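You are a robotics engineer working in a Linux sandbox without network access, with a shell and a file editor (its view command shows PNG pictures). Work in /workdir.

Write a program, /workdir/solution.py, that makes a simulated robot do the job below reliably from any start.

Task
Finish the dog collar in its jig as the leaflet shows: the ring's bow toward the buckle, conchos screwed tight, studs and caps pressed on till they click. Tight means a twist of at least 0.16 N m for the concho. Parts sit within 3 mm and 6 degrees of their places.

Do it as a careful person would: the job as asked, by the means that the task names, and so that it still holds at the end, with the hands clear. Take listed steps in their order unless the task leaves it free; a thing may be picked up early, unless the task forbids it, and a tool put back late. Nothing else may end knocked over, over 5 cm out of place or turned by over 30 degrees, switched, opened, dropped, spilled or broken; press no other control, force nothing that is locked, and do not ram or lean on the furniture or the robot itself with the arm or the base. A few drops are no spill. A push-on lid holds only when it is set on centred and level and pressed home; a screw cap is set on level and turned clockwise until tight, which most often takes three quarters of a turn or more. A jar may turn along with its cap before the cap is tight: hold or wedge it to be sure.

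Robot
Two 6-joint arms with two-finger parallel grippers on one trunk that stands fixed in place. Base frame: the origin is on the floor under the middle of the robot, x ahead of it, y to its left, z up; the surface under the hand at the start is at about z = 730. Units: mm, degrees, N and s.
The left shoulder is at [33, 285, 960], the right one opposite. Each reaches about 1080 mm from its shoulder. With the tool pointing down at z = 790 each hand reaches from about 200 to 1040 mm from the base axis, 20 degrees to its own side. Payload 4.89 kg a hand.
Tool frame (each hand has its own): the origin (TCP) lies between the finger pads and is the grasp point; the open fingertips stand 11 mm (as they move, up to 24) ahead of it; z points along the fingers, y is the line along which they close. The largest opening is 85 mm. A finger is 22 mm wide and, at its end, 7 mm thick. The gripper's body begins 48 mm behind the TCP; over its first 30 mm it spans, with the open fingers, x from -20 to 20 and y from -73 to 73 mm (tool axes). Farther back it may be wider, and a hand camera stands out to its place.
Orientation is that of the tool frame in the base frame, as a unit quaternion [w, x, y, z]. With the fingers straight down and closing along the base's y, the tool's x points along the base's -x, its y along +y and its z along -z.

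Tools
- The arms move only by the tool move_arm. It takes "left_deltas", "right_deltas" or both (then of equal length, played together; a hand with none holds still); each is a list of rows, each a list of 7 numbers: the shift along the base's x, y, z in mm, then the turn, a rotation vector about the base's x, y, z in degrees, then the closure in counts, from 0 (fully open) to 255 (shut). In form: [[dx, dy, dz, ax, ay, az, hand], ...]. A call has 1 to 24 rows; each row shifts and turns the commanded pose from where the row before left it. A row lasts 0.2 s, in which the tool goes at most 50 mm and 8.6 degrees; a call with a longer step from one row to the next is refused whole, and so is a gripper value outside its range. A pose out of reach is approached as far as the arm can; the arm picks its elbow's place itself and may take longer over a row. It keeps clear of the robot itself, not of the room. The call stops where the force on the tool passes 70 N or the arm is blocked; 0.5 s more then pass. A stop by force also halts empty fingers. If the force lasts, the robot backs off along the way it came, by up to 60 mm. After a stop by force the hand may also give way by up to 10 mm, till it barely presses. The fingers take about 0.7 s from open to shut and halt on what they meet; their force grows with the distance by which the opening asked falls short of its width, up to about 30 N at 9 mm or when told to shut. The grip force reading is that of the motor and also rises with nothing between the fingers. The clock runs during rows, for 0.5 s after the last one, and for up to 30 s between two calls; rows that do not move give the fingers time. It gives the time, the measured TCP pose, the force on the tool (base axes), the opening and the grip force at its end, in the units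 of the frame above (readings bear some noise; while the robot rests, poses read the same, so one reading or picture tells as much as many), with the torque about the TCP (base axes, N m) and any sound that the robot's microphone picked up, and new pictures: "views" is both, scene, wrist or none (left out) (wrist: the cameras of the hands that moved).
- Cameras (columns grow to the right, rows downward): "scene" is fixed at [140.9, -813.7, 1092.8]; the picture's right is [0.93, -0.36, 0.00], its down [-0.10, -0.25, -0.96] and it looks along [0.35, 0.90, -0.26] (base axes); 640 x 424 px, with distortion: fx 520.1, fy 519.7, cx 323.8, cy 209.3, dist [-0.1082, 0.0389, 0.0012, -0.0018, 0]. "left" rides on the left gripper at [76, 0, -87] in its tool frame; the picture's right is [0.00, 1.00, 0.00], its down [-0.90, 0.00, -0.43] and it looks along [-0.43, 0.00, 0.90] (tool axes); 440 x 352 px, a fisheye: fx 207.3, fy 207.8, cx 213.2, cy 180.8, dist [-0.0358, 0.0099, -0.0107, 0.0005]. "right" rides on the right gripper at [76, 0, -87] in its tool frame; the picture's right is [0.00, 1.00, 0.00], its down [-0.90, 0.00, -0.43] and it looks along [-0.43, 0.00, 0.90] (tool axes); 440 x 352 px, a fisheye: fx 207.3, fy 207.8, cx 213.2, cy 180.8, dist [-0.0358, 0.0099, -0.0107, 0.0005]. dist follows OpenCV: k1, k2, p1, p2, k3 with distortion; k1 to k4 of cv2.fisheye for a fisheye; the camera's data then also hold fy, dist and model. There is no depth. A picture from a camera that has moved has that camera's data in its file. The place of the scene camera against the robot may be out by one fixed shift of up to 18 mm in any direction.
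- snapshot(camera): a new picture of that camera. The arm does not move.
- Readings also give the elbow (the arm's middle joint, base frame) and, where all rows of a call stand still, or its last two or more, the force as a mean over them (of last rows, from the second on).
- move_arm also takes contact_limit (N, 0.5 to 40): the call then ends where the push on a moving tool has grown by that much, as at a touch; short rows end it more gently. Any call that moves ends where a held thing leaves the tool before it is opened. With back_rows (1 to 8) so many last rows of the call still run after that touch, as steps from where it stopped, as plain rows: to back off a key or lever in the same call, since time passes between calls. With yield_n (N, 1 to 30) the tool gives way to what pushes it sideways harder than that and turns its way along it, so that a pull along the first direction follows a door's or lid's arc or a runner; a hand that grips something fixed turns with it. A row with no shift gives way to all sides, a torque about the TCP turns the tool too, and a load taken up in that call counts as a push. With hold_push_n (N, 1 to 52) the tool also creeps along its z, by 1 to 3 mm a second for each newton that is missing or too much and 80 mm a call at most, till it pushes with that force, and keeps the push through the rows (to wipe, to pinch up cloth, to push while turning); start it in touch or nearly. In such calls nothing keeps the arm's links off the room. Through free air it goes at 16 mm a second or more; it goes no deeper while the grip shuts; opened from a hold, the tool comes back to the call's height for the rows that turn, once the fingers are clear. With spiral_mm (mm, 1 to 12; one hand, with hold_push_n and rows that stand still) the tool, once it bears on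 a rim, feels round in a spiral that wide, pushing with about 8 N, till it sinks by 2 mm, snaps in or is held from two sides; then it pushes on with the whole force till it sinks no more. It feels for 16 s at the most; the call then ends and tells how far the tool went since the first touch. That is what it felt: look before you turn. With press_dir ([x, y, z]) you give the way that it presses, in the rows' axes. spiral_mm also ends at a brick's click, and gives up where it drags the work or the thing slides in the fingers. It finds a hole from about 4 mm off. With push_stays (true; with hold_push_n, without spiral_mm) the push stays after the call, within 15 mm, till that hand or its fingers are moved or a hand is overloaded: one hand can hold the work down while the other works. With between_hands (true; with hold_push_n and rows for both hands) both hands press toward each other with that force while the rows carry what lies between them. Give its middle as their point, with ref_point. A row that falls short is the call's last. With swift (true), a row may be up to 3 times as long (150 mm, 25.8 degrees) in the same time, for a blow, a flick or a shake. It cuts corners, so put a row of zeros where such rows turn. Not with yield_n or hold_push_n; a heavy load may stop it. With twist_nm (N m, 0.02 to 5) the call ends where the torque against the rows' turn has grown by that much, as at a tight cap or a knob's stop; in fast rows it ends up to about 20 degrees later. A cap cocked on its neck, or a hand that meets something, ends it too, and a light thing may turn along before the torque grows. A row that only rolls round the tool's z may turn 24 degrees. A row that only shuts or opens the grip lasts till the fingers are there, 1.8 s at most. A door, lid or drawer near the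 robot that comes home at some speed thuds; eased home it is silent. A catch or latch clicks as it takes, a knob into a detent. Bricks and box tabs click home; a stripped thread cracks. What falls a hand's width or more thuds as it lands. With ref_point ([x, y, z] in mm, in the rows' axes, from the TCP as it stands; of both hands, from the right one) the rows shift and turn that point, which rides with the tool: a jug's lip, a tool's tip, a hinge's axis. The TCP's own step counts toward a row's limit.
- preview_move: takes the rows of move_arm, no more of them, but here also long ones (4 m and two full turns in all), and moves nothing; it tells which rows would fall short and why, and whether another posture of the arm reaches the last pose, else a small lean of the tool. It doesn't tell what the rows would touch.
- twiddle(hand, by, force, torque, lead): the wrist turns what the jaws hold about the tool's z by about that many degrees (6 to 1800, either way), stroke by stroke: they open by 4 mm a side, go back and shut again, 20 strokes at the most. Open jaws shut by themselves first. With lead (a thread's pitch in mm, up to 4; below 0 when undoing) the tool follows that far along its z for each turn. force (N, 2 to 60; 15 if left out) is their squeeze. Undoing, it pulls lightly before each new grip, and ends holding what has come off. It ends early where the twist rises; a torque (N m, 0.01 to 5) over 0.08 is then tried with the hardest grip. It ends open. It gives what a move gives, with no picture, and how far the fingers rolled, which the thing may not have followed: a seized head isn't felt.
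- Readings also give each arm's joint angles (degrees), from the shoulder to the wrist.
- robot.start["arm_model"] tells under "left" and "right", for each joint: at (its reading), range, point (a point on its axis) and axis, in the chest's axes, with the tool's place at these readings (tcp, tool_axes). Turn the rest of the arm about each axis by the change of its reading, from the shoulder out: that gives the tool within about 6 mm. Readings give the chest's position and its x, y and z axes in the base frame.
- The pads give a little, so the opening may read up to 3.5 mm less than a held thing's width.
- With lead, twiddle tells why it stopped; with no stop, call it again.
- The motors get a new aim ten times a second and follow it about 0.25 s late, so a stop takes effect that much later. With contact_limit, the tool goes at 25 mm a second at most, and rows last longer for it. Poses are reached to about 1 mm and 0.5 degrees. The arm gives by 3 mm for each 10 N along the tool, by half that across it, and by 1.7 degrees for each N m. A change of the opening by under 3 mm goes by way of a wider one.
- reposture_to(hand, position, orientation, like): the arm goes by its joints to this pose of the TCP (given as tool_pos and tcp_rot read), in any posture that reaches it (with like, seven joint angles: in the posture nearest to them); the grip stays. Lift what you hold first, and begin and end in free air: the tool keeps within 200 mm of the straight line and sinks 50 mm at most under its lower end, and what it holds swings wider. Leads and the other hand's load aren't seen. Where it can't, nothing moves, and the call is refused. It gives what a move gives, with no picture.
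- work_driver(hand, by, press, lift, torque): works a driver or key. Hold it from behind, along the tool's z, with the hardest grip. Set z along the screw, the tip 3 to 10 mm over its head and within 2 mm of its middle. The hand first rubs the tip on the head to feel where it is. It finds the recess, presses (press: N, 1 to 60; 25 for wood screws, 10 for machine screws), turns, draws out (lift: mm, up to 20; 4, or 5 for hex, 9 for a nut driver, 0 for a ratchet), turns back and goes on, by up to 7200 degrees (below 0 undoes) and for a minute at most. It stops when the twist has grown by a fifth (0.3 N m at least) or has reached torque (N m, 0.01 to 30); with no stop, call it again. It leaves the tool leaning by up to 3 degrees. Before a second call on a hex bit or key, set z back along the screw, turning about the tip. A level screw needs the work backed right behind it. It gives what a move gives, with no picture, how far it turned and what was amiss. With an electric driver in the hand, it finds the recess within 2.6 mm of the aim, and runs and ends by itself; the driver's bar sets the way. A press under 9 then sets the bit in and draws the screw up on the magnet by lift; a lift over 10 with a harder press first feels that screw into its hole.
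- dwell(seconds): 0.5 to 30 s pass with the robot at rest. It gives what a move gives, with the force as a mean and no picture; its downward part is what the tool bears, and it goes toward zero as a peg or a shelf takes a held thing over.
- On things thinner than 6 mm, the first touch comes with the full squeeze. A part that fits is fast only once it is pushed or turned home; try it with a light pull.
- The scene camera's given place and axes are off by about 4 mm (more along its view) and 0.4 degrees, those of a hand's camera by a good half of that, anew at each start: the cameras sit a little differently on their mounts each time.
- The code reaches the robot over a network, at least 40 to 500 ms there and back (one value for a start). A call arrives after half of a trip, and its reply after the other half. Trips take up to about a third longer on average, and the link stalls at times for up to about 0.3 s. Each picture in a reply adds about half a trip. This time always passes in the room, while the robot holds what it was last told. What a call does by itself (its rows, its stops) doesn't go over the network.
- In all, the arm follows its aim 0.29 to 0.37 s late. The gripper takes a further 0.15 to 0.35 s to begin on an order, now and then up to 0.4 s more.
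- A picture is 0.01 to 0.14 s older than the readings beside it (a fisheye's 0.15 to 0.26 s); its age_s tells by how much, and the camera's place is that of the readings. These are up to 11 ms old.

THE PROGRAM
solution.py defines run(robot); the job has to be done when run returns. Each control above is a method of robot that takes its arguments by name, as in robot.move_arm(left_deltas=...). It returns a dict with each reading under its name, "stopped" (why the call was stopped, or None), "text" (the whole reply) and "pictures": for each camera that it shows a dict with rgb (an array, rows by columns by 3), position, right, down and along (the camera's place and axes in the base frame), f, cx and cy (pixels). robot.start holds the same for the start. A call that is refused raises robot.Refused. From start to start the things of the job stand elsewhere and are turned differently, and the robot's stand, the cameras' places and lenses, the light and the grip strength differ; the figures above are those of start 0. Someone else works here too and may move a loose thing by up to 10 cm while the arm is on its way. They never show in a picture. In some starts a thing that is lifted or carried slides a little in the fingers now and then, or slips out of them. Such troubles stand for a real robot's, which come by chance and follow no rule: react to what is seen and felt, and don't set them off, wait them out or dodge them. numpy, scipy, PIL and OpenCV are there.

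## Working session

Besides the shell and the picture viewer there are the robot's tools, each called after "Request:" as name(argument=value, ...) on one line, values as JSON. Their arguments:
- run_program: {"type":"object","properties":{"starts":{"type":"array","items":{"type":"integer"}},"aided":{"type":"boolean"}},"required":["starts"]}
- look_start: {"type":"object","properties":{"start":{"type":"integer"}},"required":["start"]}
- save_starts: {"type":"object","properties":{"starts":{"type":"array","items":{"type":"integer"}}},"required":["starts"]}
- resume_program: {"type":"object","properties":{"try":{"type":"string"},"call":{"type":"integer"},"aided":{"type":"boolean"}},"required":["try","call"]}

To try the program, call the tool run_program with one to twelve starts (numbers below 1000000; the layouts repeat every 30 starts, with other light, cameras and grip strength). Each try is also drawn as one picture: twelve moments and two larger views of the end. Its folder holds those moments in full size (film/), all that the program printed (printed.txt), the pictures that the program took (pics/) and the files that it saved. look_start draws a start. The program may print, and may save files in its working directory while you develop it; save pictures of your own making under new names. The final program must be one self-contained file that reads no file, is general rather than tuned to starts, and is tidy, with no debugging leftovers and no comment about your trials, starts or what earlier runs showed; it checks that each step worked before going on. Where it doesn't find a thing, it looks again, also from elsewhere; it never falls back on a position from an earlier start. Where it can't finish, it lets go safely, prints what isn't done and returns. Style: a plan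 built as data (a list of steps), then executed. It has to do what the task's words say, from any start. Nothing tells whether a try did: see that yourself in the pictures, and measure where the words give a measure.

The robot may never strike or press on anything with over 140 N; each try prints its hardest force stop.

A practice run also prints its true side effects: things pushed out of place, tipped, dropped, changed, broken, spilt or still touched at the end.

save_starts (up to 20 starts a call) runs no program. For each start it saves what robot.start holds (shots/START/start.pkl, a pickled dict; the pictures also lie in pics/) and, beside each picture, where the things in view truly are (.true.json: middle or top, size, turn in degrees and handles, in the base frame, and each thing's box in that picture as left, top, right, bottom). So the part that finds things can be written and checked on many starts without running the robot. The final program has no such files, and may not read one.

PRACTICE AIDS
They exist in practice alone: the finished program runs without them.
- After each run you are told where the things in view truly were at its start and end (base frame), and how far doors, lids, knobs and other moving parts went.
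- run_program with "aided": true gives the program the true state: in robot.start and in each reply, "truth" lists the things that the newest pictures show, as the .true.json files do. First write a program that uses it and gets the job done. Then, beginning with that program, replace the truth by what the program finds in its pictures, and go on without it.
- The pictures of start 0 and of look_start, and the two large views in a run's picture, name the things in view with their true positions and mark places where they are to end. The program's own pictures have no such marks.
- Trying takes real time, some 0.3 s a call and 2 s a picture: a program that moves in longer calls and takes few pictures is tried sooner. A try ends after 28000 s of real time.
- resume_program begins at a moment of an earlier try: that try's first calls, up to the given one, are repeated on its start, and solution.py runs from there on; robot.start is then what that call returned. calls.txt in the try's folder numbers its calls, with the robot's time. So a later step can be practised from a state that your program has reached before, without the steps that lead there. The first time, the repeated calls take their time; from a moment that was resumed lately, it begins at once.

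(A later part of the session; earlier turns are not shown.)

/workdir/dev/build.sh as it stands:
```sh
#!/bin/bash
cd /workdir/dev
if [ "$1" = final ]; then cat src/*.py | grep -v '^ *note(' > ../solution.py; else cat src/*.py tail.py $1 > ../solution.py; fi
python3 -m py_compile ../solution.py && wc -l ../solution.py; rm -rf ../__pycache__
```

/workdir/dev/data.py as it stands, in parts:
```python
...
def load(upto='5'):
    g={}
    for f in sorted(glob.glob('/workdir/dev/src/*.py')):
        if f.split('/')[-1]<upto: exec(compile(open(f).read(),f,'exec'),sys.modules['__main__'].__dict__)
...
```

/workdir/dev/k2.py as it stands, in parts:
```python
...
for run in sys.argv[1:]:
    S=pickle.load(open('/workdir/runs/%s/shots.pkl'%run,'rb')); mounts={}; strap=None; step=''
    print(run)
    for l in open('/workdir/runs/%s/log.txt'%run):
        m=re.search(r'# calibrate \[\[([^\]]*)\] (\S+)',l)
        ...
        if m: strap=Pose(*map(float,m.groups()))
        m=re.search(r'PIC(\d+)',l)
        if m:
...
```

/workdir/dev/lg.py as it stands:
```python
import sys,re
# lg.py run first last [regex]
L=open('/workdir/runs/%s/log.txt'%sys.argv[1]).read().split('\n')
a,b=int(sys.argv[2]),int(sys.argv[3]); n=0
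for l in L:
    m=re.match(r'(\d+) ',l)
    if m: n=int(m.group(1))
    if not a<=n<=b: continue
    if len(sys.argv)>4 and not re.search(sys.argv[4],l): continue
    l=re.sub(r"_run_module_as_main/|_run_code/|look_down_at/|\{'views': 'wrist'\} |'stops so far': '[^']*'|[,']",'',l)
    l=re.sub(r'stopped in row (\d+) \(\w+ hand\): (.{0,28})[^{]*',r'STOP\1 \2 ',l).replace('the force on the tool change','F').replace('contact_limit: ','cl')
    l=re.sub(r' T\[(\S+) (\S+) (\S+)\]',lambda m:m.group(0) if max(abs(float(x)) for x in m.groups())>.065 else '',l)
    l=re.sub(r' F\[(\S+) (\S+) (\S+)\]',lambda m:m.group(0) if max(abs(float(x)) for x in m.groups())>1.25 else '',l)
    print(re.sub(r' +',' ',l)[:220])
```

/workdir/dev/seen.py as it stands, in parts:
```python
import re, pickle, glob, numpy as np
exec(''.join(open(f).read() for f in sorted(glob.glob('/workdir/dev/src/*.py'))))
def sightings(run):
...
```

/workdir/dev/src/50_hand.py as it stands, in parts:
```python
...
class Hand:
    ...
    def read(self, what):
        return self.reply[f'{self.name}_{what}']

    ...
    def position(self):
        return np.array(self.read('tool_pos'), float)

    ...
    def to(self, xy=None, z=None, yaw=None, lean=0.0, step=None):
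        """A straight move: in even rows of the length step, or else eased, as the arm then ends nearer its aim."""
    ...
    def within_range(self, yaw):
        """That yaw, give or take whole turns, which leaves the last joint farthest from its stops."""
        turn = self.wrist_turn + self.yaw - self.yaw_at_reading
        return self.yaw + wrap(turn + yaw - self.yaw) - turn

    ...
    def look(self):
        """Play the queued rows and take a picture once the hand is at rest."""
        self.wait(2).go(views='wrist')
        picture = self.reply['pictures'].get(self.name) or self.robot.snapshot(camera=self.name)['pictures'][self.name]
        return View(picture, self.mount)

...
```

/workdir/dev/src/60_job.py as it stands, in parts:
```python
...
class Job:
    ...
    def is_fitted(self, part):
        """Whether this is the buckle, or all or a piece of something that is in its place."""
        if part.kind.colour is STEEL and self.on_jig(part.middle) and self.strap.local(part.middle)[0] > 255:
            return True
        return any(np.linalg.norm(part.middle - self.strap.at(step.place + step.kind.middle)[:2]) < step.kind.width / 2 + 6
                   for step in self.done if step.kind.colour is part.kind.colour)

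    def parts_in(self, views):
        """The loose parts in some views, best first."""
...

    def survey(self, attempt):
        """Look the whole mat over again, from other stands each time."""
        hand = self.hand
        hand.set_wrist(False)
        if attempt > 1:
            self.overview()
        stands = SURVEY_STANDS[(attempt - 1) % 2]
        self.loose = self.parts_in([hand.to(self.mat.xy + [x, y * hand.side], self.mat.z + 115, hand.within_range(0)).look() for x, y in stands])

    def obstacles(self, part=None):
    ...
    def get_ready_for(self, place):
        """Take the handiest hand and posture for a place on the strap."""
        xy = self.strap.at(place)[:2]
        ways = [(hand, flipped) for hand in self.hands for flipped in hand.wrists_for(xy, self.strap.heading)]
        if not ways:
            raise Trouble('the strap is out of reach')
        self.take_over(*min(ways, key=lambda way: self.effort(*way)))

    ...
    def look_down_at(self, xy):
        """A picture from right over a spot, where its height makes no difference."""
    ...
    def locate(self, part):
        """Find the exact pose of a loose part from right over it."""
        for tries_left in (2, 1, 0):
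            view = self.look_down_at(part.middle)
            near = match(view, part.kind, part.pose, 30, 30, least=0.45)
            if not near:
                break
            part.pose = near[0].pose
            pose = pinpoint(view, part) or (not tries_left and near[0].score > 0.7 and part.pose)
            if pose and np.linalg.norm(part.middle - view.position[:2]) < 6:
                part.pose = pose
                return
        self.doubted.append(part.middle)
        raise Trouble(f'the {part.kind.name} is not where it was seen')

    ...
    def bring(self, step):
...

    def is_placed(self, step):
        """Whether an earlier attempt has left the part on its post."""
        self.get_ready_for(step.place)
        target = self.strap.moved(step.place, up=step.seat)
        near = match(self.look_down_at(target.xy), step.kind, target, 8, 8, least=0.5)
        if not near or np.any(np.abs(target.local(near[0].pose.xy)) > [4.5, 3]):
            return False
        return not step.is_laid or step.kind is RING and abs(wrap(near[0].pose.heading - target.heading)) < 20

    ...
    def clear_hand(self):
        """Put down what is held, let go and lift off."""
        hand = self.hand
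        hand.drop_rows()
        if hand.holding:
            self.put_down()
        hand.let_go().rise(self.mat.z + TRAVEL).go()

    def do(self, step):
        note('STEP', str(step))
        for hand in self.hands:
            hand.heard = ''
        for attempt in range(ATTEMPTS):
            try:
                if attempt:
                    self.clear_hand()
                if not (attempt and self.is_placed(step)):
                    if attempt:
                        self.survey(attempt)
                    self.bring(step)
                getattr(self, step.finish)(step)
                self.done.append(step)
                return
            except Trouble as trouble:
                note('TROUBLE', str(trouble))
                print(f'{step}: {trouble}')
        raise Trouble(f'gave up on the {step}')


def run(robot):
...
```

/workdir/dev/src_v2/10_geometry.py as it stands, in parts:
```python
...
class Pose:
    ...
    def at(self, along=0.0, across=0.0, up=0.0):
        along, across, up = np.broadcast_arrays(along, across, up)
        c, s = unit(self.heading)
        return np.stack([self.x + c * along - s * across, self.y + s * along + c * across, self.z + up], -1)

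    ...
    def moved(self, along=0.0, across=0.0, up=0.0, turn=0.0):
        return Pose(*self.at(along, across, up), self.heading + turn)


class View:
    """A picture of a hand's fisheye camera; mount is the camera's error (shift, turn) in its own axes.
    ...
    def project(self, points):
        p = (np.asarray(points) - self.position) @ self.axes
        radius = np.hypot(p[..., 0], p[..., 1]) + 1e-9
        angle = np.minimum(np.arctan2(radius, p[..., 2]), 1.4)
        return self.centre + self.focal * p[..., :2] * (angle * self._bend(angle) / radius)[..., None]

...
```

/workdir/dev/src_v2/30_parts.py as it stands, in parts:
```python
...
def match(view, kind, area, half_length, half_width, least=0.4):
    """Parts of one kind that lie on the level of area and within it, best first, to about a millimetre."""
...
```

Request:
run_program(starts=[100,101,103,116])

```text
start 100: the program ran to its end; ended at 1156 s after 373 calls; force stops 0; side effects: none; picture: runs/021_start100/film.png
truly, at the start (base frame, mm): dee ring middle [340.0, 381.0, 755.0], turned -90.0 degrees; ring keeper middle [270.0, 376.0, 757.0], turned -90.0 degrees; leather rosette middle [340.0, 96.0, 754.0], turned -90.0 degrees; leather rosette middle [340.0, 26.0, 754.0], turned -90.0 degrees; leather rosette middle [340.0, -44.0, 754.0], turned -90.0 degrees; rivet cap middle [340.0, 306.0, 757.0], turned -90.0 degrees; rivet cap middle [270.0, 306.0, 757.0], turned -90.0 degrees; cone stud middle [340.0, 236.0, 759.0], turned -90.0 degrees; cone stud middle [270.0, 236.0, 759.0], turned -90.0 degrees; cone stud middle [340.0, 166.0, 759.0], turned -90.0 degrees; cone stud middle [270.0, 166.0, 759.0], turned -90.0 degrees; concho middle [270.0, 96.0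, 758.0], turned -90.0 degrees; concho middle [270.0, 26.0, 758.0], turned -90.0 degrees; concho middle [270.0, -44.0, 758.0], turned -90.0 degrees; turquoise stud middle [340.0, -114.0, 758.0], turned -90.0 degrees; turquoise stud middle [270.0, -114.0, 758.0], turned -90.0 degrees
truly, at the end (base frame, mm): dee ring middle [435.0, 322.0, 764.0], turned -92.0 degrees; ring keeper middle [435.0, 306.0, 765.0], turned -90.0 degrees; leather rosette middle [434.0, 196.0, 763.0], turned -89.0 degrees; leather rosette middle [434.0, 96.0, 763.0], turned -179.0 degrees; leather rosette middle [434.0, -4.0, 763.0], turned -90.0 degrees; rivet cap middle [435.0, 321.0, 769.0], turned -90.0 degrees; rivet cap middle [435.0, 290.0, 769.0], turned -90.0 degrees; cone stud middle [435.0, 260.0, 768.0], turned -90.0 degrees; cone stud middle [435.0, 132.0, 768.0], turned -90.0 degrees; cone stud middle [435.0, -68.0, 768.0], turned 46.0 degrees; cone stud middle [435.0, 60.0, 768.0], turned -90.0 degrees; concho middle [435.0, 196.0, 772.0], turned -58.0 degrees; concho middle [435.0, -4.0, 772.0], turned -6.0 degrees; concho middle [435.0, 96.0, 772.0], turned -90.0 degrees; turquoise stud middle [435.0, 160.0, 767.0], turned -91.0 degrees; turquoise stud middle [435.0, 232.0, 767.0], turned -78.0 degrees
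keeper at +210 mm: the keeper slipped out of the fingers
keeper at +210 mm: no loose keeper is in sight
rivet cap at +194.5 mm: the rivet cap slipped out of the fingers
rosette at +100 mm: the rosette slipped out of the fingers
rosette at +0 mm: the rosette slipped out of the fingers
rosette at -100 mm: the rosette slipped out of the fingers
concho at +100 mm: the concho slipped out of the fingers
concho at +0 mm: the concho slipped out of the fingers
concho at +0 mm: the concho at +0 mm does not go over its post
concho at -100 mm: the concho slipped out of the fingers
cone at +164 mm: the cone slipped out of the fingers
cone at -36 mm: the cone slipped out of the fingers
cone at -164 mm: the cone slipped out of the fingers
stone at +136 mm: the stone slipped out of the fingers
stone at +64 mm: the stone slipped out of the fingers
stone at -136 mm: the stone slipped out of the fingers
The collar is finished.

start 101: the program ran to its end; ended at 1187 s after 415 calls; force stops 0; side effects: none; picture: runs/021_start101/film.png
truly, at the start (base frame, mm): dee ring middle [390.0, 381.0, 755.0], turned -90.0 degrees; ring keeper middle [320.0, 376.0, 757.0], turned -90.0 degrees; leather rosette middle [390.0, 96.0, 754.0], turned -90.0 degrees; leather rosette middle [390.0, 26.0, 754.0], turned -90.0 degrees; leather rosette middle [390.0, -44.0, 754.0], turned -90.0 degrees; rivet cap middle [390.0, 306.0, 757.0], turned -90.0 degrees; rivet cap middle [320.0, 306.0, 757.0], turned -90.0 degrees; cone stud middle [390.0, 236.0, 759.0], turned -90.0 degrees; cone stud middle [320.0, 236.0, 759.0], turned -90.0 degrees; cone stud middle [390.0, 166.0, 759.0], turned -90.0 degrees; cone stud middle [320.0, 166.0, 759.0], turned -90.0 degrees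; concho middle [320.0, 96.0, 758.0], turned -90.0 degrees; concho middle [320.0, 26.0, 758.0], turned -90.0 degrees; concho middle [320.0, -44.0, 758.0], turned -90.0 degrees; turquoise stud middle [390.0, -114.0, 758.0], turned -90.0 degrees; turquoise stud middle [320.0, -114.0, 758.0], turned -90.0 degrees
truly, at the end (base frame, mm): dee ring middle [487.0, 321.0, 764.0], turned -92.0 degrees; ring keeper middle [458.0, 302.0, 765.0], turned -90.0 degrees; leather rosette middle [485.0, 195.0, 763.0], turned -82.0 degrees; leather rosette middle [486.0, 95.0, 763.0], turned -89.0 degrees; leather rosette middle [485.0, -4.0, 763.0], turned 179.0 degrees; rivet cap middle [458.0, 338.0, 766.0], turned -60.0 degrees; rivet cap middle [485.0, 290.0, 769.0], turned -90.0 degrees; cone stud middle [485.0, 260.0, 768.0], turned -49.0 degrees; cone stud middle [485.0, 132.0, 768.0], turned -90.0 degrees; cone stud middle [485.0, 60.0, 768.0], turned -90.0 degrees; cone stud middle [485.0, -68.0, 768.0], turned -96.0 degrees; concho middle [485.0, 196.0, 772.0], turned -90.0 degrees; concho middle [488.0, 86.0, 770.0], turned -138.0 degrees; concho middle [485.0, -4.0, 772.0], turned 180.0 degrees; turquoise stud middle [485.0, 232.0, 767.0], turned -90.0 degrees; turquoise stud middle [485.0, 217.0, 768.0], turned -147.0 degrees
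ring at +210 mm: the ring slipped out of the fingers
keeper at +210 mm: the keeper slipped out of the fingers
keeper at +210 mm: no loose keeper is in sight
keeper at +210 mm: the fingers closed to 10.0 mm on the keeper
keeper at +210 mm: no loose keeper is in sight
keeper at +210 mm: the keeper slipped out of the fingers
rivet cap at +225.5 mm: the rivet cap slipped out of the fingers
rivet cap at +225.5 mm: the fingers met something on the way down to the rivet cap
rivet cap at +225.5 mm: the fingers met something on the way down to the rivet cap
rivet cap at +225.5 mm: the fingers closed to 6.0 mm on the rivet cap
rivet cap at +225.5 mm: the fingers met something on the way down to the rivet cap
rivet cap at +194.5 mm: the fingers closed to 8.2 mm on the rivet cap
rosette at -100 mm: the rosette slipped out of the fingers
concho at +100 mm: the concho slipped out of the fingers
concho at +0 mm: the concho slipped out of the fingers
concho at -100 mm: the concho slipped out of the fingers
cone at +164 mm: the cone slipped out of the fingers
cone at -36 mm: the cone slipped out of the fingers
stone at +136 mm: the stone slipped out of the fingers
stone at +64 mm: the stone slipped out of the fingers
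stone at -136 mm: no loose stone is in sight
stone at -136 mm: no loose stone is in sight
stone at -136 mm: no loose stone is in sight
stone at -136 mm: no loose stone is in sight
stone at -136 mm: no loose stone is in sight
Stopped: the rivet caps are not to be made out. Not done: the last check

start 103: the program ran to its end; ended at 1780 s after 629 calls; force stops 0; side effects: collar strap was pushed out of place; picture: runs/021_start103/film.png
truly, at the start (base frame, mm): dee ring middle [390.0, 331.0, 755.0], turned -90.0 degrees; ring keeper middle [320.0, 326.0, 757.0], turned -90.0 degrees; leather rosette middle [390.0, 46.0, 754.0], turned -90.0 degrees; leather rosette middle [390.0, -24.0, 754.0], turned -90.0 degrees; leather rosette middle [390.0, -94.0, 754.0], turned -90.0 degrees; rivet cap middle [390.0, 256.0, 757.0], turned -90.0 degrees; rivet cap middle [320.0, 256.0, 757.0], turned -90.0 degrees; cone stud middle [390.0, 186.0, 759.0], turned -90.0 degrees; cone stud middle [320.0, 186.0, 759.0], turned -90.0 degrees; cone stud middle [390.0, 116.0, 759.0], turned -90.0 degrees; cone stud middle [320.0, 116.0, 759.0], turned -90.0 degrees; concho middle [320.0, 46.0, 758.0], turned -90.0 degrees; concho middle [320.0, -24.0, 758.0], turned -90.0 degrees; concho middle [320.0, -94.0, 758.0], turned -90.0 degrees; turquoise stud middle [390.0, -164.0, 758.0], turned -90.0 degrees; turquoise stud middle [320.0, -164.0, 758.0], turned -90.0 degrees
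truly, at the end (base frame, mm): dee ring middle [502.0, 22.0, 769.0], turned -126.0 degrees; ring keeper middle [443.0, 275.0, 749.0], turned -89.0 degrees; leather rosette middle [428.0, -81.0, 769.0], turned -123.0 degrees; leather rosette middle [374.0, -165.0, 769.0], turned -134.0 degrees; leather rosette middle [321.0, -249.0, 770.0], turned -3.0 degrees; rivet cap middle [442.0, 262.0, 752.0], turned -90.0 degrees; rivet cap middle [320.0, 256.0, 757.0], turned -90.0 degrees; cone stud middle [424.0, 87.0, 750.0], turned 5.0 degrees; cone stud middle [462.0, -26.0, 773.0], turned -123.0 degrees; cone stud middle [404.0, 106.0, 750.0], turned -155.0 degrees; cone stud middle [355.0, -195.0, 775.0], turned -160.0 degrees; concho middle [428.0, -80.0, 778.0], turned 164.0 degrees; concho middle [374.0, -165.0, 778.0], turned -122.0 degrees; concho middle [321.0, -249.0, 779.0], turned -122.0 degrees; turquoise stud middle [320.0, -164.0, 758.0], turned -90.0 degrees; turquoise stud middle [390.0, -234.0, 758.0], turned -90.0 degrees
fingers met something on the way down to the rivet cap
rivet cap at +194.5 mm: the fingers met something on the way down to the rivet cap
rivet cap at +194.5 mm: the fingers met something on the way down to the rivet cap
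rosette at +0 mm: the rosette slipped out of the fingers
rosette at +0 mm: the rosette is not where it was seen
rosette at -100 mm: the rosette slipped out of the fingers
concho at +100 mm: the concho slipped out of the fingers
concho at +0 mm: the concho slipped out of the fingers
concho at -100 mm: the concho slipped out of the fingers
cone at +164 mm: the cone slipped out of the fingers
cone at +36 mm: the cone slipped out of the fingers
cone at +36 mm: the fingers closed to 15.0 mm on the cone
cone at +36 mm: the cone at +36 mm does not click
cone at +36 mm: the cone at +36 mm does not go over its post
cone at +36 mm: the cone at +36 mm does not go over its post
cone at -164 mm: the cone slipped out of the fingers
cone at -164 mm: the cone is not where it was seen
cone at -164 mm: the place for the cone at -164 mm is not to be made out
cone at -164 mm: the mat with the jig is not in sight
cone at -164 mm: the mat with the jig is not in sight
stone at +136 mm: the place for the stone at +136 mm is not to be made out
stone at +136 mm: the place for the stone at +136 mm is not to be made out
stone at +136 mm: the mat with the jig is not in sight
stone at +136 mm: the mat with the jig is not in sight
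stone at +136 mm: the mat with the jig is not in sight
stone at +64 mm: the place for the stone at +64 mm is not to be made out
stone at +64 mm: the place for the stone at +64 mm is not to be made out
stone at +64 mm: the mat with the jig is not in sight
stone at +64 mm: the mat with the jig is not in sight
stone at +64 mm: the mat with the jig is not in sight
stone at -64 mm: the place for the stone at -64 mm is not to be made out
stone at -64 mm: the place for the stone at -64 mm is not to be made out
stone at -64 mm: the mat with the jig is not in sight
stone at -64 mm: the mat with the jig is not in sight
stone at -64 mm: the mat with the jig is not in sight
stone at -136 mm: the place for the stone at -136 mm is not to be made out
stone at -136 mm: the place for the stone at -136 mm is not to be made out
stone at -136 mm: the mat with the jig is not in sight
stone at -136 mm: the mat with the jig is not in sight
stone at -136 mm: the mat with the jig is not in sight
Stopped: the rivet caps are not to be made out. Not done: the last check

start 116: the program ran to its end; ended at 1540 s after 575 calls; force stops 0; side effects: none; picture: runs/021_start116/film.png
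truly, at the start (base frame, mm): dee ring middle [440.0, 231.0, 755.0], turned -90.0 degrees; ring keeper middle [370.0, 226.0, 757.0], turned -90.0 degrees; leather rosette middle [440.0, -54.0, 754.0], turned -90.0 degrees; leather rosette middle [440.0, -124.0, 754.0], turned -90.0 degrees; leather rosette middle [440.0, -194.0, 754.0], turned -90.0 degrees; rivet cap middle [440.0, 156.0, 757.0], turned -90.0 degrees; rivet cap middle [370.0, 156.0, 757.0], turned -90.0 degrees; cone stud middle [440.0, 86.0, 759.0], turned -90.0 degrees; cone stud middle [370.0, 86.0, 759.0], turned -90.0 degrees; cone stud middle [440.0, 16.0, 759.0], turned -90.0 degrees; cone stud middle [370.0, 16.0, 759.0], turned -90.0 degrees; concho middle [370.0, -54.0, 758.0], turned -90.0 degrees; concho middle [370.0, -124.0, 758.0], turned -90.0 degrees; concho middle [370.0, -194.0, 758.0], turned -90.0 degrees; turquoise stud middle [440.0, -264.0, 758.0], turned -90.0 degrees; turquoise stud middle [370.0, -264.0, 758.0], turned -90.0 degrees
truly, at the end (base frame, mm): dee ring middle [536.0, 173.0, 764.0], turned -92.0 degrees; ring keeper middle [536.0, 156.0, 765.0], turned -90.0 degrees; leather rosette middle [536.0, 47.0, 763.0], turned -92.0 degrees; leather rosette middle [536.0, -54.0, 763.0], turned -180.0 degrees; leather rosette middle [535.0, -153.0, 763.0], turned -88.0 degrees; rivet cap middle [536.0, 172.0, 769.0], turned -101.0 degrees; rivet cap middle [536.0, 141.0, 769.0], turned -179.0 degrees; cone stud middle [473.0, -242.0, 750.0], turned -64.0 degrees; cone stud middle [536.0, 110.0, 768.0], turned -90.0 degrees; cone stud middle [536.0, -18.0, 768.0], turned -90.0 degrees; cone stud middle [535.0, -90.0, 768.0], turned -94.0 degrees; concho middle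 [526.0, 57.0, 770.0], turned -39.0 degrees; concho middle [536.0, -54.0, 772.0], turned -90.0 degrees; concho middle [541.0, -160.0, 770.0], turned -160.0 degrees; turquoise stud middle [536.0, 82.0, 767.0], turned -90.0 degrees; turquoise stud middle [536.0, 10.0, 767.0], turned -90.0 degrees
keeper at +210 mm: the keeper slipped out of the fingers
rivet cap at +225.5 mm: the rivet cap slipped out of the fingers
rivet cap at +194.5 mm: the rivet cap slipped out of the fingers
rosette at +100 mm: the rosette slipped out of the fingers
rosette at +0 mm: the rosette slipped out of the fingers
rosette at -100 mm: the rosette slipped out of the fingers
concho at +100 mm: the concho slipped out of the fingers
concho at +100 mm: the concho at +100 mm does not go over its post
concho at +100 mm: the concho at +100 mm does not go over its post
concho at -100 mm: the concho slipped out of the fingers
cone at +164 mm: the cone slipped out of the fingers
cone at +36 mm: the cone slipped out of the fingers
cone at +36 mm: the cone at +36 mm does not go over its post
cone at -36 mm: the cone slipped out of the fingers
cone at -164 mm: the cone slipped out of the fingers
cone at -164 mm: the cone at -164 mm does not click
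cone at -164 mm: the cone at -164 mm does not go over its post
cone at -164 mm: the fingers met something on the way down to the cone
cone at -164 mm: the fingers met something on the way down to the cone
stone at +136 mm: the stone slipped out of the fingers
stone at -64 mm: the stone slipped out of the fingers
stone at -136 mm: the stone slipped out of the fingers
stone at -136 mm: the fingers met something on the way down to the stone
stone at -136 mm: the fingers met something on the way down to the stone
stone at -136 mm: the fingers met something on the way down to the stone
The collar is finished.
```

```bash
cd /workdir; ls runs | tail -5; for s in 100 101 103 116; do echo "== $s"; python3 dev/lg.py 021_start$s 0 900 'STEP|TROUBLE|REFUSED|GAVEUP|DROP|# (check|ring|thumb|pushed|felt|lowered)' | sed 's/ # //; s/lowered/lo/; s/TROUBLE/T:/; s/the fingers//; s/slipped out of/slip/; s/on the way down to the//' | sed -E 's/ \[[-0-9. ]*\]//g' | tr '\n' ';' | sed 's/STEP/\n/g' | cut -c1-520; done
```

```text
020_start74
021_start100
021_start101
021_start103
021_start116
== 100

 ring at +210 mm;lo 2.51;ring 0.92 1.83;
 keeper at +210 mm;DROP 13 18;T: the keeper slip ;T: no loose keeper is in sight;felt 22.46;lo 1.96;check 0.85 -1.69;
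 rivet cap at +225.5 mm;lo 3.80;pushed 3.80;
 rivet cap at +194.5 mm;DROP 2 17;T: the rivet cap slip ;lo 3.70;pushed 3.70;
 rosette at +100 mm;DROP 14 16;T: the rosette slip ;lo -0.10;check 0.96 0.00;
 rosette at +0 mm;DROP 9 16;T: the rosette slip ;lo 2.12;check 0.97 0.00;
 rosette at -100 mm;DROP 1 15;T: the rosette slip ;lo 2.30;check 0.98 0.00;
 concho at +100 mm;DROP 7 18;T: the concho slip ;felt -0.14;lo 4.39;
 concho at +0 mm;DROP 13 18;T: the concho slip ;felt 23.06;lo 7.76;lo 7.87;lo 8.76;lo 7.46;lo 8.66;lo 7.68;lo 8.26;lo 7.86;T: the concho at +0 mm does not go over its post;lo 4.70;
 concho at -100 mm;felt -0.34;DROP 8 19;T: the concho slip ;felt -0.14;lo 4.56;
 cone at +164 mm;DROP 3 17;T: the cone slip ;lo -0.40;
 cone at +36 mm;lo 0.00;pushed 0.00;
 cone at -36 mm;DROP 6 18;T: the cone slip ;lo -0.50;
 cone at -164 mm;felt -0.34;DROP 26 29;T: the cone slip ;
 stone at +136 mm;DROP 22 25;T: the stone slip ;
 stone at +64 mm;DROP 8 21;T: the stone slip ;felt -0.64;lo -0.04;pushed -0.04;
 stone at -64 mm;lo -0.40;
 stone at -136 mm;DROP 1 18;T: the stone slip ;lo -0.20;ring 2.56 0.81;ring 0.55 2.24;
== 101

 ring at +210 mm;DROP 3 16;T: the ring slip ;lo 2.57;ring 0.79 3.10;
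 keeper at +210 mm;DROP 14 18;T: the keeper slip ;T: no loose keeper is in sight;felt 23.74;T:  closed to 10.0 mm on the keeper;T: no loose keeper is in sight;felt 23.04;T: the keeper slip ;GAVEUP gave up on the keeper at +210 mm;
 rivet cap at +225.5 mm;DROP 9 14;T: the rivet cap slip ;felt 17.94;T:  met something  rivet cap;felt 18.74;T:  met something  rivet cap;felt 19.04;T:  closed to 6.0 mm on the rivet cap;felt 19.04;T:  met something  rivet cap;GAVEUP gave up on the rivet cap at +225.5 mm;
 rivet cap at +194.5 mm;felt 18.94;T:  closed to 8.2 mm on the rivet cap;lo 4.00;pushed 4.00;
 rosette at +100 mm;lo 6.30;pushed 6.30;check 0.82 0.00;
 rosette at +0 mm;lo 2.50;check 0.84 0.00;
 rosette at -100 mm;DROP 7 15;T: the rosette slip ;lo 0.69;check 0.97 0.00;
 concho at +100 mm;DROP 9 18;T: the concho slip ;felt -0.16;lo 4.54;
 concho at +0 mm;DROP 7 19;T: the concho slip ;felt 0.04;lo 7.64;lo 7.54;lo 7.44;lo 7.54;lo 7.44;lo 7.04;pushed 7.04;
 concho at -100 mm;DROP 10 17;T: the concho slip ;felt -0.16;lo 5.44;
 cone at +164 mm;DROP 7 16;T: the cone slip ;felt 0.04;lo 2.24;
 cone at +36 mm;lo 1.30;
 cone at -36 mm;DROP 8 19;T: the cone slip ;lo -0.80;
 cone at -164 mm;felt -0.16;lo 1.24;
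 stone at +136 mm;DROP 19 25;T: the stone slip ;lo 10.40;lo 9.50;lo 3.60;lo 3.40;lo 3.50;lo 2.10;pushed 2.10;
 stone at +64 mm;DROP 8 24;T: the stone slip ;felt -0.26;lo -0.86;
 stone at -64 mm;lo -0.40;
 stone at -136 mm;T: no loose stone is in sight;T: no loose stone is in sight;T: no loose stone is in sight;T: no loose stone is in sight;T: no loose stone is in sight;GAVEUP gave up on the stone at -136 mm;
== 103

 ring at +210 mm;DROP 1 17;T: the ring slip ;lo 3.09;ring 0.26 2.44;
 keeper at +210 mm;DROP 11 18;T: the keeper slip ;felt 12.66;T:  closed to 8.2 mm on the keeper;felt 0.56;T:  met something  keeper;felt 1.76;T:  met something  keeper;felt 1.66;T:  met something  keeper;GAVEUP gave up on the keeper at +210 mm;
 rivet cap at +225.5 mm;DROP 8 15;T: the rivet cap slip ;felt 2.76;T:  met something  rivet cap;felt 2.66;T:  met something  rivet cap;felt 2.96;T:  met something  rivet cap;felt 2.86;T:  met something  rivet cap;GAVEUP gave up on the rivet cap at +225.5 mm;
 rivet cap at +194.5 mm;felt 2.96;T:  met something  rivet cap;felt 2.96;T:  met something  rivet cap;felt 2.96;T:  met something  rivet cap;felt 2.96;T:  met something  rivet cap;felt 2.66;T:  met something  rivet cap;GAVEUP gave up on the rivet cap at +194.5 mm;
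 rosette at +100 mm;lo 2.20;check 0.93 0.00;
 rosette at +0 mm;DROP 9 16;T: the rosette slip ;T: the rosette is not where it was seen;lo 6.40;pushed 6.40;check 0.96 0.00;
 rosette at -100 mm;DROP 5 15;T: the rosette slip ;lo 0.90;check 0.98 0.00;
 concho at +100 mm;DROP 10 18;T: the concho slip ;felt 0.26;lo 4.76;
 concho at +0 mm;DROP 4 18;T: the concho slip ;lo 4.60;
 concho at -100 mm;DROP 13 17;T: the concho slip ;
 cone at +164 mm;DROP 8 19;T: the cone slip ;felt 0.16;lo 2.36;pushed 2.36;
 cone at +36 mm;DROP 6 18;T: the cone slip ;felt -0.44;T:  closed to 15.0 mm on the cone;felt -0.54;lo 2.16;pushed 2.16;thumb -9.24;thumb -9.34;T: the cone at +36 mm does not click;felt 16.66;lo 2.86;lo 3.36;lo 3.46;lo 2.86;lo 3.36;lo 2.86;lo 2.86;lo 3.26;T: the cone at +36 mm does not go over its post;felt 0.56;lo 4.06;lo 3.96;lo 4.26;lo 3.56;lo 4.06;lo 3.96;lo 3.96;lo 4.16;T: the cone at +36 mm does not go over its post;GAVEUP gave up on the cone at +36 mm;
 cone at -36 mm;lo 0.20;
 cone at -164 mm;DROP 5 20;T: the cone slip ;T: the cone is not where it was seen;felt 16.66;T: the place for the cone at -164 mm is not to be made out;T: the mat with the jig is not in sight;T: the mat with the jig is not in sight;GAVEUP gave up on the cone at -164 mm;
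 stone at +136 mm;T: the place for the stone at +136 mm is not to be made out;T: the place for the stone at +136 mm is not to be made out;T: the mat with the jig is not in sight;T: the mat with the jig is not in sight;T: the mat with the jig is not in sight;GAVEUP gave up on the stone at +136 mm;
 stone at +64 mm;T: the place for the stone at +64 mm is not to be made out;T: the place for the stone at +64 mm is not to be made out;T: the mat with the jig is not in sight;T: the mat with the jig is not in sight;T: the mat with the jig is not in sight;GAVEUP gave up on the stone at +64 mm;
 stone at -64 mm;T: the place for the stone at -64 mm is not to be made out;T: the place for the stone at -64 mm is not to be made out;T: the mat with the jig is not in sight;T: the mat with the jig is not in sight;T: the mat with the jig is not in sight;GAVEUP gave up on the stone at -64 mm;
 stone at -136 mm;T: the place for the stone at -136 mm is not to be made out;T: the place for the stone at -136 mm is not to be made out;T: the mat with the jig is not in sight;T: the mat with the jig is not in sight;T: the mat with the jig is not in sight;GAVEUP gave up on the stone at -136 mm;
== 116

 ring at +210 mm;lo 2.79;ring 2.01 2.28;ring 1.22 2.24;
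 keeper at +210 mm;DROP 11 18;T: the keeper slip ;felt 15.48;lo -0.31;check 0.90 -1.57;
 rivet cap at +225.5 mm;DROP 13 15;T: the rivet cap slip ;thumb -0.32;
 rivet cap at +194.5 mm;DROP 6 17;T: the rivet cap slip ;felt -0.62;lo 3.30;pushed 3.30;
 rosette at +100 mm;DROP 2 16;T: the rosette slip ;lo 2.40;check 0.98 0.00;
 rosette at +0 mm;DROP 9 16;T: the rosette slip ;lo 1.82;check 0.97 0.00;
 rosette at -100 mm;DROP 2 15;T: the rosette slip ;lo 2.80;check 0.97 0.00;
 concho at +100 mm;DROP 11 18;T: the concho slip ;felt -0.12;lo 7.28;lo 7.38;lo 7.38;lo 7.58;lo 7.68;lo 7.68;lo 7.38;lo 7.48;T: the concho at +100 mm does not go over its post;felt -0.22;lo 7.38;lo 7.28;lo 7.48;lo 7.38;lo 7.38;lo 7.48;lo 7.68;lo 7.58;T: the concho at +100 mm does not go over its post;felt -0.52;lo 7.18;lo 6.98;pushed 6.98;
 concho at +0 mm;lo 7.40;lo 4.70;
 concho at -100 mm;DROP 5 17;T: the concho slip ;felt -0.42;lo 7.08;pushed 7.08;
 cone at +164 mm;DROP 3 16;T: the cone slip ;lo 0.20;pushed 0.20;
 cone at +36 mm;felt -1.22;DROP 17 25;T: the cone slip ;felt 0.38;lo 3.18;lo 3.08;lo 3.18;lo 2.98;lo 2.88;lo 2.88;lo 2.98;lo 3.18;T: the cone at +36 mm does not go over its post;lo 0.70;
 cone at -36 mm;DROP 15 19;T: the cone slip ;
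 cone at -164 mm;felt 0.28;DROP 13 20;T: the cone slip ;felt 16.68;lo 2.74;pushed 2.74;thumb -0.32;thumb -1.02;T: the cone at -164 mm does not click;felt 16.48;lo 3.78;lo 3.68;lo 3.58;lo 3.78;lo 3.88;lo 3.88;lo 3.78;lo 3.68;T: the cone at -164 mm does not go over its post;felt 0.28;T:  met something  cone;felt -0.02;T:  met something  cone;GAVEUP gave up on the cone at -164 mm;
 stone at +136 mm;DROP 11 24;T: the stone slip ;felt -0.52;lo -0.82;
 stone at +64 mm;lo 2.40;pushed 2.40;
 stone at -64 mm;DROP 4 21;T: the stone slip ;lo 0.80;
 stone at -136 mm;DROP 11 19;T: the stone slip ;felt -0.52;T:  met something  stone;felt -0.62;T:  met something  stone;felt -0.32;T:  met something  stone;felt -0.62;lo 3.08;lo 3.06;lo 2.89;lo 4.30;lo 2.19;pushed 2.19;ring 2.44 1.26;ring 0.60 1.75;
```

```bash
cd /workdir; f(){ awk -v pat="$2" '/# STEP/{on=($0~pat)} on' runs/$1/log.txt | grep -E "locate/look|pinpoint|felt|TROUBLE" | sed -E 's/.*(PIC[0-9]+)/\1/; s/  # //; s/pinpoint //; s/TROUBLE.*/T/' | tr '\n' ' '; echo; }; f 021_start116 "concho at .100"; f 021_start116 "concho at -100";  f 021_start116 "cone at .36 "; f 021_start116 "cone at -164"; f 021_start116 "stone at -136"; f 021_start101 "keeper"; f 021_start101 "cap at .225"; f 021_start101 "concho at .0"; f 021_start103 "keeper"; f 021_start103 "cap at .225"; f 021_start103 "cone at .36"; f 021_start103 "cone at -164"; f 021_start100 "concho at .0"; f 021_start101 "stone at .136"
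```

```text
<371.02 -54.19 753.17 h90.0> T <465.98 25.41 753.17 h90.0> felt -0.12 T <407.38 126.75 753.17 h90.0> felt -0.22 T <406.36 125.49 753.17 h90.0> felt -0.52 <371.05 -194.13 753.17 h90.0> T <403.94 -188.59 753.17 h90.0> felt -0.42 
<371.05 -194.13 753.17 h90.0> T <403.94 -188.59 753.17 h90.0> felt -0.42 
None None None felt -1.22 T <483.00 36.41 753.17 h90.0> felt 0.38 T <441.03 15.74 753.17 h90.0> <371.00 15.93 753.17 h90.0> T 
<477.93 -13.04 753.17 h90.0> felt 0.28 T <532.11 -200.26 761.97 h90.0> <531.79 -199.40 761.97 h90.0> felt 16.68 T <549.88 -219.51 761.97 h90.0> felt 16.48 T <478.17 -235.20 753.17 h90.0> felt 0.28 T <478.49 -235.13 753.17 h90.0> felt -0.02 T 
<371.72 -336.25 753.17 h90.0> T <495.14 -219.39 753.17 h90.0> felt -0.52 T <495.08 -219.00 753.17 h90.0> felt -0.62 T <495.22 -219.01 753.17 h90.0> felt -0.32 T <495.13 -218.88 753.17 h90.0> felt -0.62 <536.67 171.39 764.57 h89.8> <536.58 140.54 764.57 h89.8> <534.57 156.57 761.97 h91.1> <537.01 171.59 764.57 h89.8> <537.02 140.93 764.57 h89.8> <536.73 156.85 761.97 h88.1> 
<320.41 375.45 752.91 h90.3> T T None <480.32 305.94 761.71 h270.6> felt 23.74 T T <475.67 307.61 761.71 h86.4> <476.30 305.53 761.71 h91.6> felt 23.04 T 
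<390.86 305.68 752.91 h90.0> T <459.42 330.89 761.71 h90.0> felt 17.94 T <460.03 331.55 761.71 h90.0> felt 18.74 T <456.77 335.00 761.71 h90.0> felt 19.04 T <457.89 336.10 761.71 h90.0> felt 19.04 T 
<320.77 25.86 752.91 h90.0> T <355.37 35.87 752.91 h90.0> felt 0.04 
<320.38 325.05 752.69 h89.9> T None None <445.76 274.48 752.69 h439.2> felt 12.66 T <442.77 274.00 752.69 h89.8> felt 0.56 T <442.73 273.84 752.69 h89.8> felt 1.76 T <442.72 274.23 752.69 h89.3> felt 1.66 T 
<390.92 255.33 752.69 h90.0> T <442.20 261.68 752.69 h90.0> felt 2.76 T <442.34 261.40 752.69 h90.0> felt 2.66 T <442.10 261.54 752.69 h90.0> felt 2.96 T <442.53 261.57 752.69 h90.0> felt 2.86 T 
<390.69 185.08 752.69 h90.0> T None None None felt -0.44 T <416.64 170.62 752.69 h90.0> felt -0.54 T <466.96 95.23 761.49 h90.0> felt 16.66 T <426.69 124.47 752.69 h90.0> felt 0.56 T <320.57 115.28 752.69 h90.0> <320.44 115.32 752.69 h90.0> <320.49 115.24 752.69 h90.0> 
<390.52 114.94 752.69 h90.0> T <404.77 105.93 752.69 h90.0> <425.02 86.61 752.69 h90.0> None T <486.23 7.22 761.49 h90.0> felt 16.66 T T T 
<269.56 26.01 753.09 h90.0> T <428.63 95.51 761.89 h90.0> felt 23.06 T <269.56 -44.10 753.09 h90.0> 
<320.40 -114.35 752.91 h90.0> T <390.42 -114.39 752.91 h90.0> T T T T T 
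```

```bash
cd /workdir; cat > dev/h3.py <<'E'
# h3.py out.png RUN:step-regex[:n,n] ...  crops round each pinpointed part (scale 4) 
import pickle, numpy as np, cv2, sys, re
exec(''.join(open(f).read() for f in sorted(__import__('glob').glob('/workdir/dev/src/*.py'))))
tiles=[]; cache={}
for a in sys.argv[2:]:
    run,pat,*idx=a.split(':')
    if run not in cache: cache[run]=pickle.load(open('/workdir/runs/%s/shots.pkl'%run,'rb'))
    S=cache[run]; on=False; got=[]
    for l in open('/workdir/runs/%s/log.txt'%run):
        if '# STEP' in l: on=bool(re.search(pat,l))
        m=re.search(r'PIC(\d+)',l)
        if m and on and 'locate/look' in l: got.append(int(m.group(1)))
    for n in (map(int,idx[0].split(',')) if idx else range(len(got))):
        i=got[n]; v=View(S[i][2]); c=v.project([*v.position[:2],755]).astype(int)
        im=np.asarray(S[i][2]['rgb'])[max(c[1]-40,0):c[1]+40,c[0]-40:c[0]+40]
        im=cv2.resize(im,(224,224),interpolation=cv2.INTER_CUBIC)
        im=np.clip(im*(110/np.median(im)),0,255).astype(np.uint8) if np.median(im)<80 else im
        cv2.putText(im,'%s %s %d/%d'%(run[-3:],pat[:12],n,i),(2,12),0,0.4,(255,255,0),1); tiles.append(im)
n=6
while len(tiles)%n: tiles.append(tiles[0]*0)
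cv2.imwrite(sys.argv[1],np.vstack([np.hstack(tiles[i:i+n]) for i in range(0,len(tiles),n)])[...,::-1])
E
python3 dev/h3.py /tmp/a.png "021_start116:concho at .100:0,1,2" "021_start116:concho at -100:1" "021_start101:concho at .0:1" "021_start100:concho at .0:1" "021_start116:cone at .36 :0,3,4" "021_start116:cone at -164:0,1,3" "021_start116:cone at -164:4" "021_start116:stone at -136:1" "021_start101:keeper:1,2" "021_start101:cap at .225:1" "021_start103:keeper:3,4" "021_start103:cap at .225:1" "021_start103:cone at .36:1,4,5" "021_start103:cone at -164:-1"
```

```text
Traceback (most recent call last):
  File "/workdir/dev/h3.py", line 14, in <module>
    i=got[n]; v=View(S[i][2]); c=v.project([*v.position[:2],755]).astype(int)
      ~~~^^^
IndexError: list index out of range
```

View /tmp/a.png

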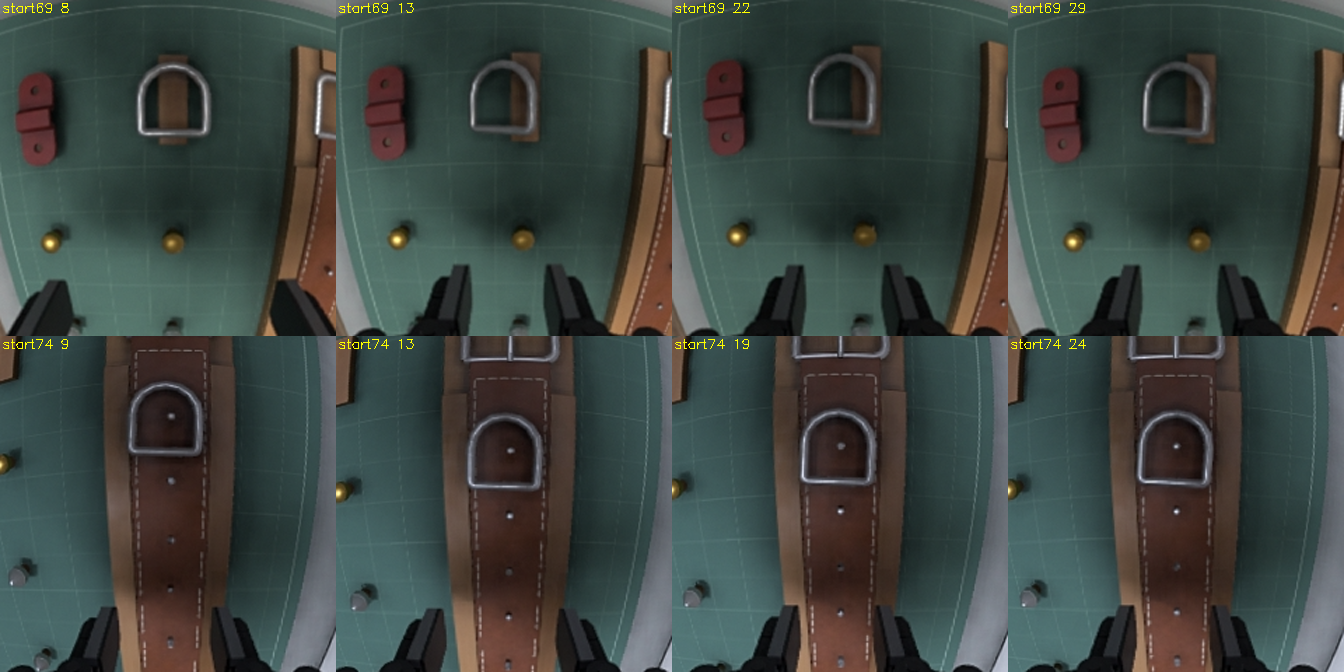

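```bash
cd /workdir; sed -i "s#'locate/look' in l#' locate/look' in l or m and on and '/locate/look' in l#" dev/h3.py; grep -m3 "PIC1[0-2]" runs/021_start116/log.txt | cut -c1-100; sed -i "s#' locate/look' in l or m and on and '/locate/look' in l#re.search(r'locate/look_down', l)#" dev/h3.py; sed -i 's#re.search(pat,l))#re.search(pat.replace("+","."),l))#' dev/h3.py
python3 dev/h3.py /tmp/a.png "021_start116:concho at \+100:0,1,2" 2>&1 | tail -1; grep -n "STEP concho" runs/021_start116/log.txt
```

```text
27 75.9 l look_down_at/look/_go2 n14 {'views': 'wrist'} p[536.9, 79.6, 815.0] e[-90.0, 0.0, -0.0] j6
28 78.0 l look_down_at/look/_go2 n3 {'views': 'wrist'} p[536.0, 80.1, 815.0] e[-90.0, 0.0, -0.0] j6 
29 81.8 l look_down_at/look/_go2 n12 {'views': 'wrist'} p[372.1, 147.2, 816.7] e[-90.0, 0.0, -0.0] j
IndexError: list index out of range
236:  # STEP concho at +100 mm
375:  # STEP concho at +0 mm
393:  # STEP concho at -100 mm
```

```bash
cd /workdir; python3 - <<'E'
s=open('dev/h3.py').read()
a=s.index("        m=re.search(r'PIC"); b=s.index("    for n in (map")
s=s[:a]+"""        m=re.search(r'PIC(\\d+)',l)
        if m: pic=int(m.group(1))
        if on and '# pinpoint' in l: got.append(pic)
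"""+s[b:]
open('dev/h3.py','w').write(s)
E
python3 dev/h3.py /tmp/a.png "021_start116:concho at .100:0,1,2" "021_start116:concho at -100:1" "021_start101:concho at .0:1" "021_start100:concho at .0:1" "021_start116:cone at .36 :0,3,4" "021_start116:cone at -164:0,1,3" "021_start116:cone at -164:4" "021_start116:stone at -136:1" "021_start101:keeper:1,3" "021_start101:cap at .225:1" "021_start103:keeper:3,4" "021_start103:cap at .225:1" "021_start103:cone at .36:1,4,5" "021_start103:cone at -164:-1"
```

```text
(no output)
```

View /tmp/a.png

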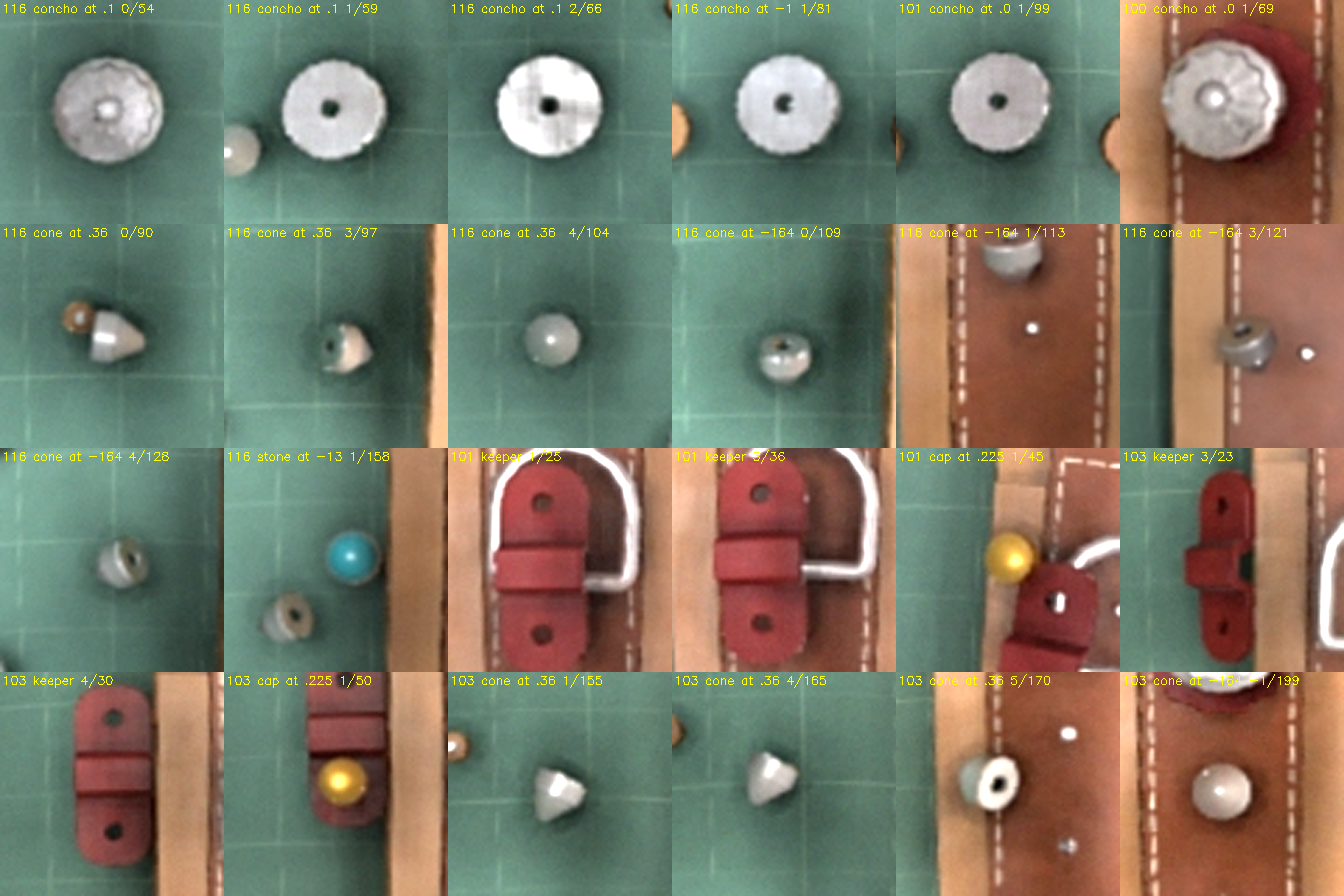

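```bash
cd /workdir/dev; python3 - <<'E'
def sub(f,a,b):
    s=open(f).read(); assert s.count(a)==1,(f,a,s.count(a)); open(f,'w').write(s.replace(a,b))
J='src/60_job.py'
sub(J,'''            near = match(view, part.kind, part.pose, 30, 30, least=0.45)
''','''            near = [seen for seen in match(view, part.kind, part.pose, 30, 30, least=0.45) if not self.is_fitted(seen)]
''')
sub(J,'''    def survey(self, attempt):
        """Look the whole mat over again, from other stands each time."""
''','''    def survey(self, attempt, close_view):
        """Look the whole mat over again, from other stands each time."""
''')
sub(J,'''        self.loose = self.parts_in([hand.to(self.mat.xy + [x, y * hand.side], self.mat.z + 115, hand.within_range(0)).look() for x, y in stands])
''','''        views = [hand.to(self.mat.xy + [x, y * hand.side], self.mat.z + 115, hand.within_range(0)).look() for x, y in stands]
        self.loose = self.parts_in(views + [close_view])
''')
sub(J,'''    def is_placed(self, step):
        """Whether an earlier attempt has left the part on its post."""
        self.get_ready_for(step.place)
        target = self.strap.moved(step.place, up=step.seat)
        near = match(self.look_down_at(target.xy), step.kind, target, 8, 8, least=0.5)
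''','''    def is_placed(self, step, view):
        """Whether an earlier attempt has left the part on its post."""
        target = self.strap.moved(step.place, up=step.seat)
        near = match(view, step.kind, target, 8, 8, least=0.5)
''')
sub(J,'''                    self.clear_hand()
                if not (attempt and self.is_placed(step)):
                    if attempt:
                        self.survey(attempt)
                    self.bring(step)
''','''                    self.take_up_again(step, attempt)
                else:
                    self.bring(step)
''')
sub(J,'''    def do(self, step):
''','''    def take_up_again(self, step, attempt):
        """After a mishap: see where the part has got to, and bring it unless it is on its post."""
        self.clear_hand()
        self.get_ready_for(step.place)
        view = self.look_down_at(self.strap.at(step.place)[:2])
        if not self.is_placed(step, view):
            self.survey(attempt, view)
            self.bring(step)

    def do(self, step):
''')
E
./build.sh
```

```text
1183 ../solution.py
```

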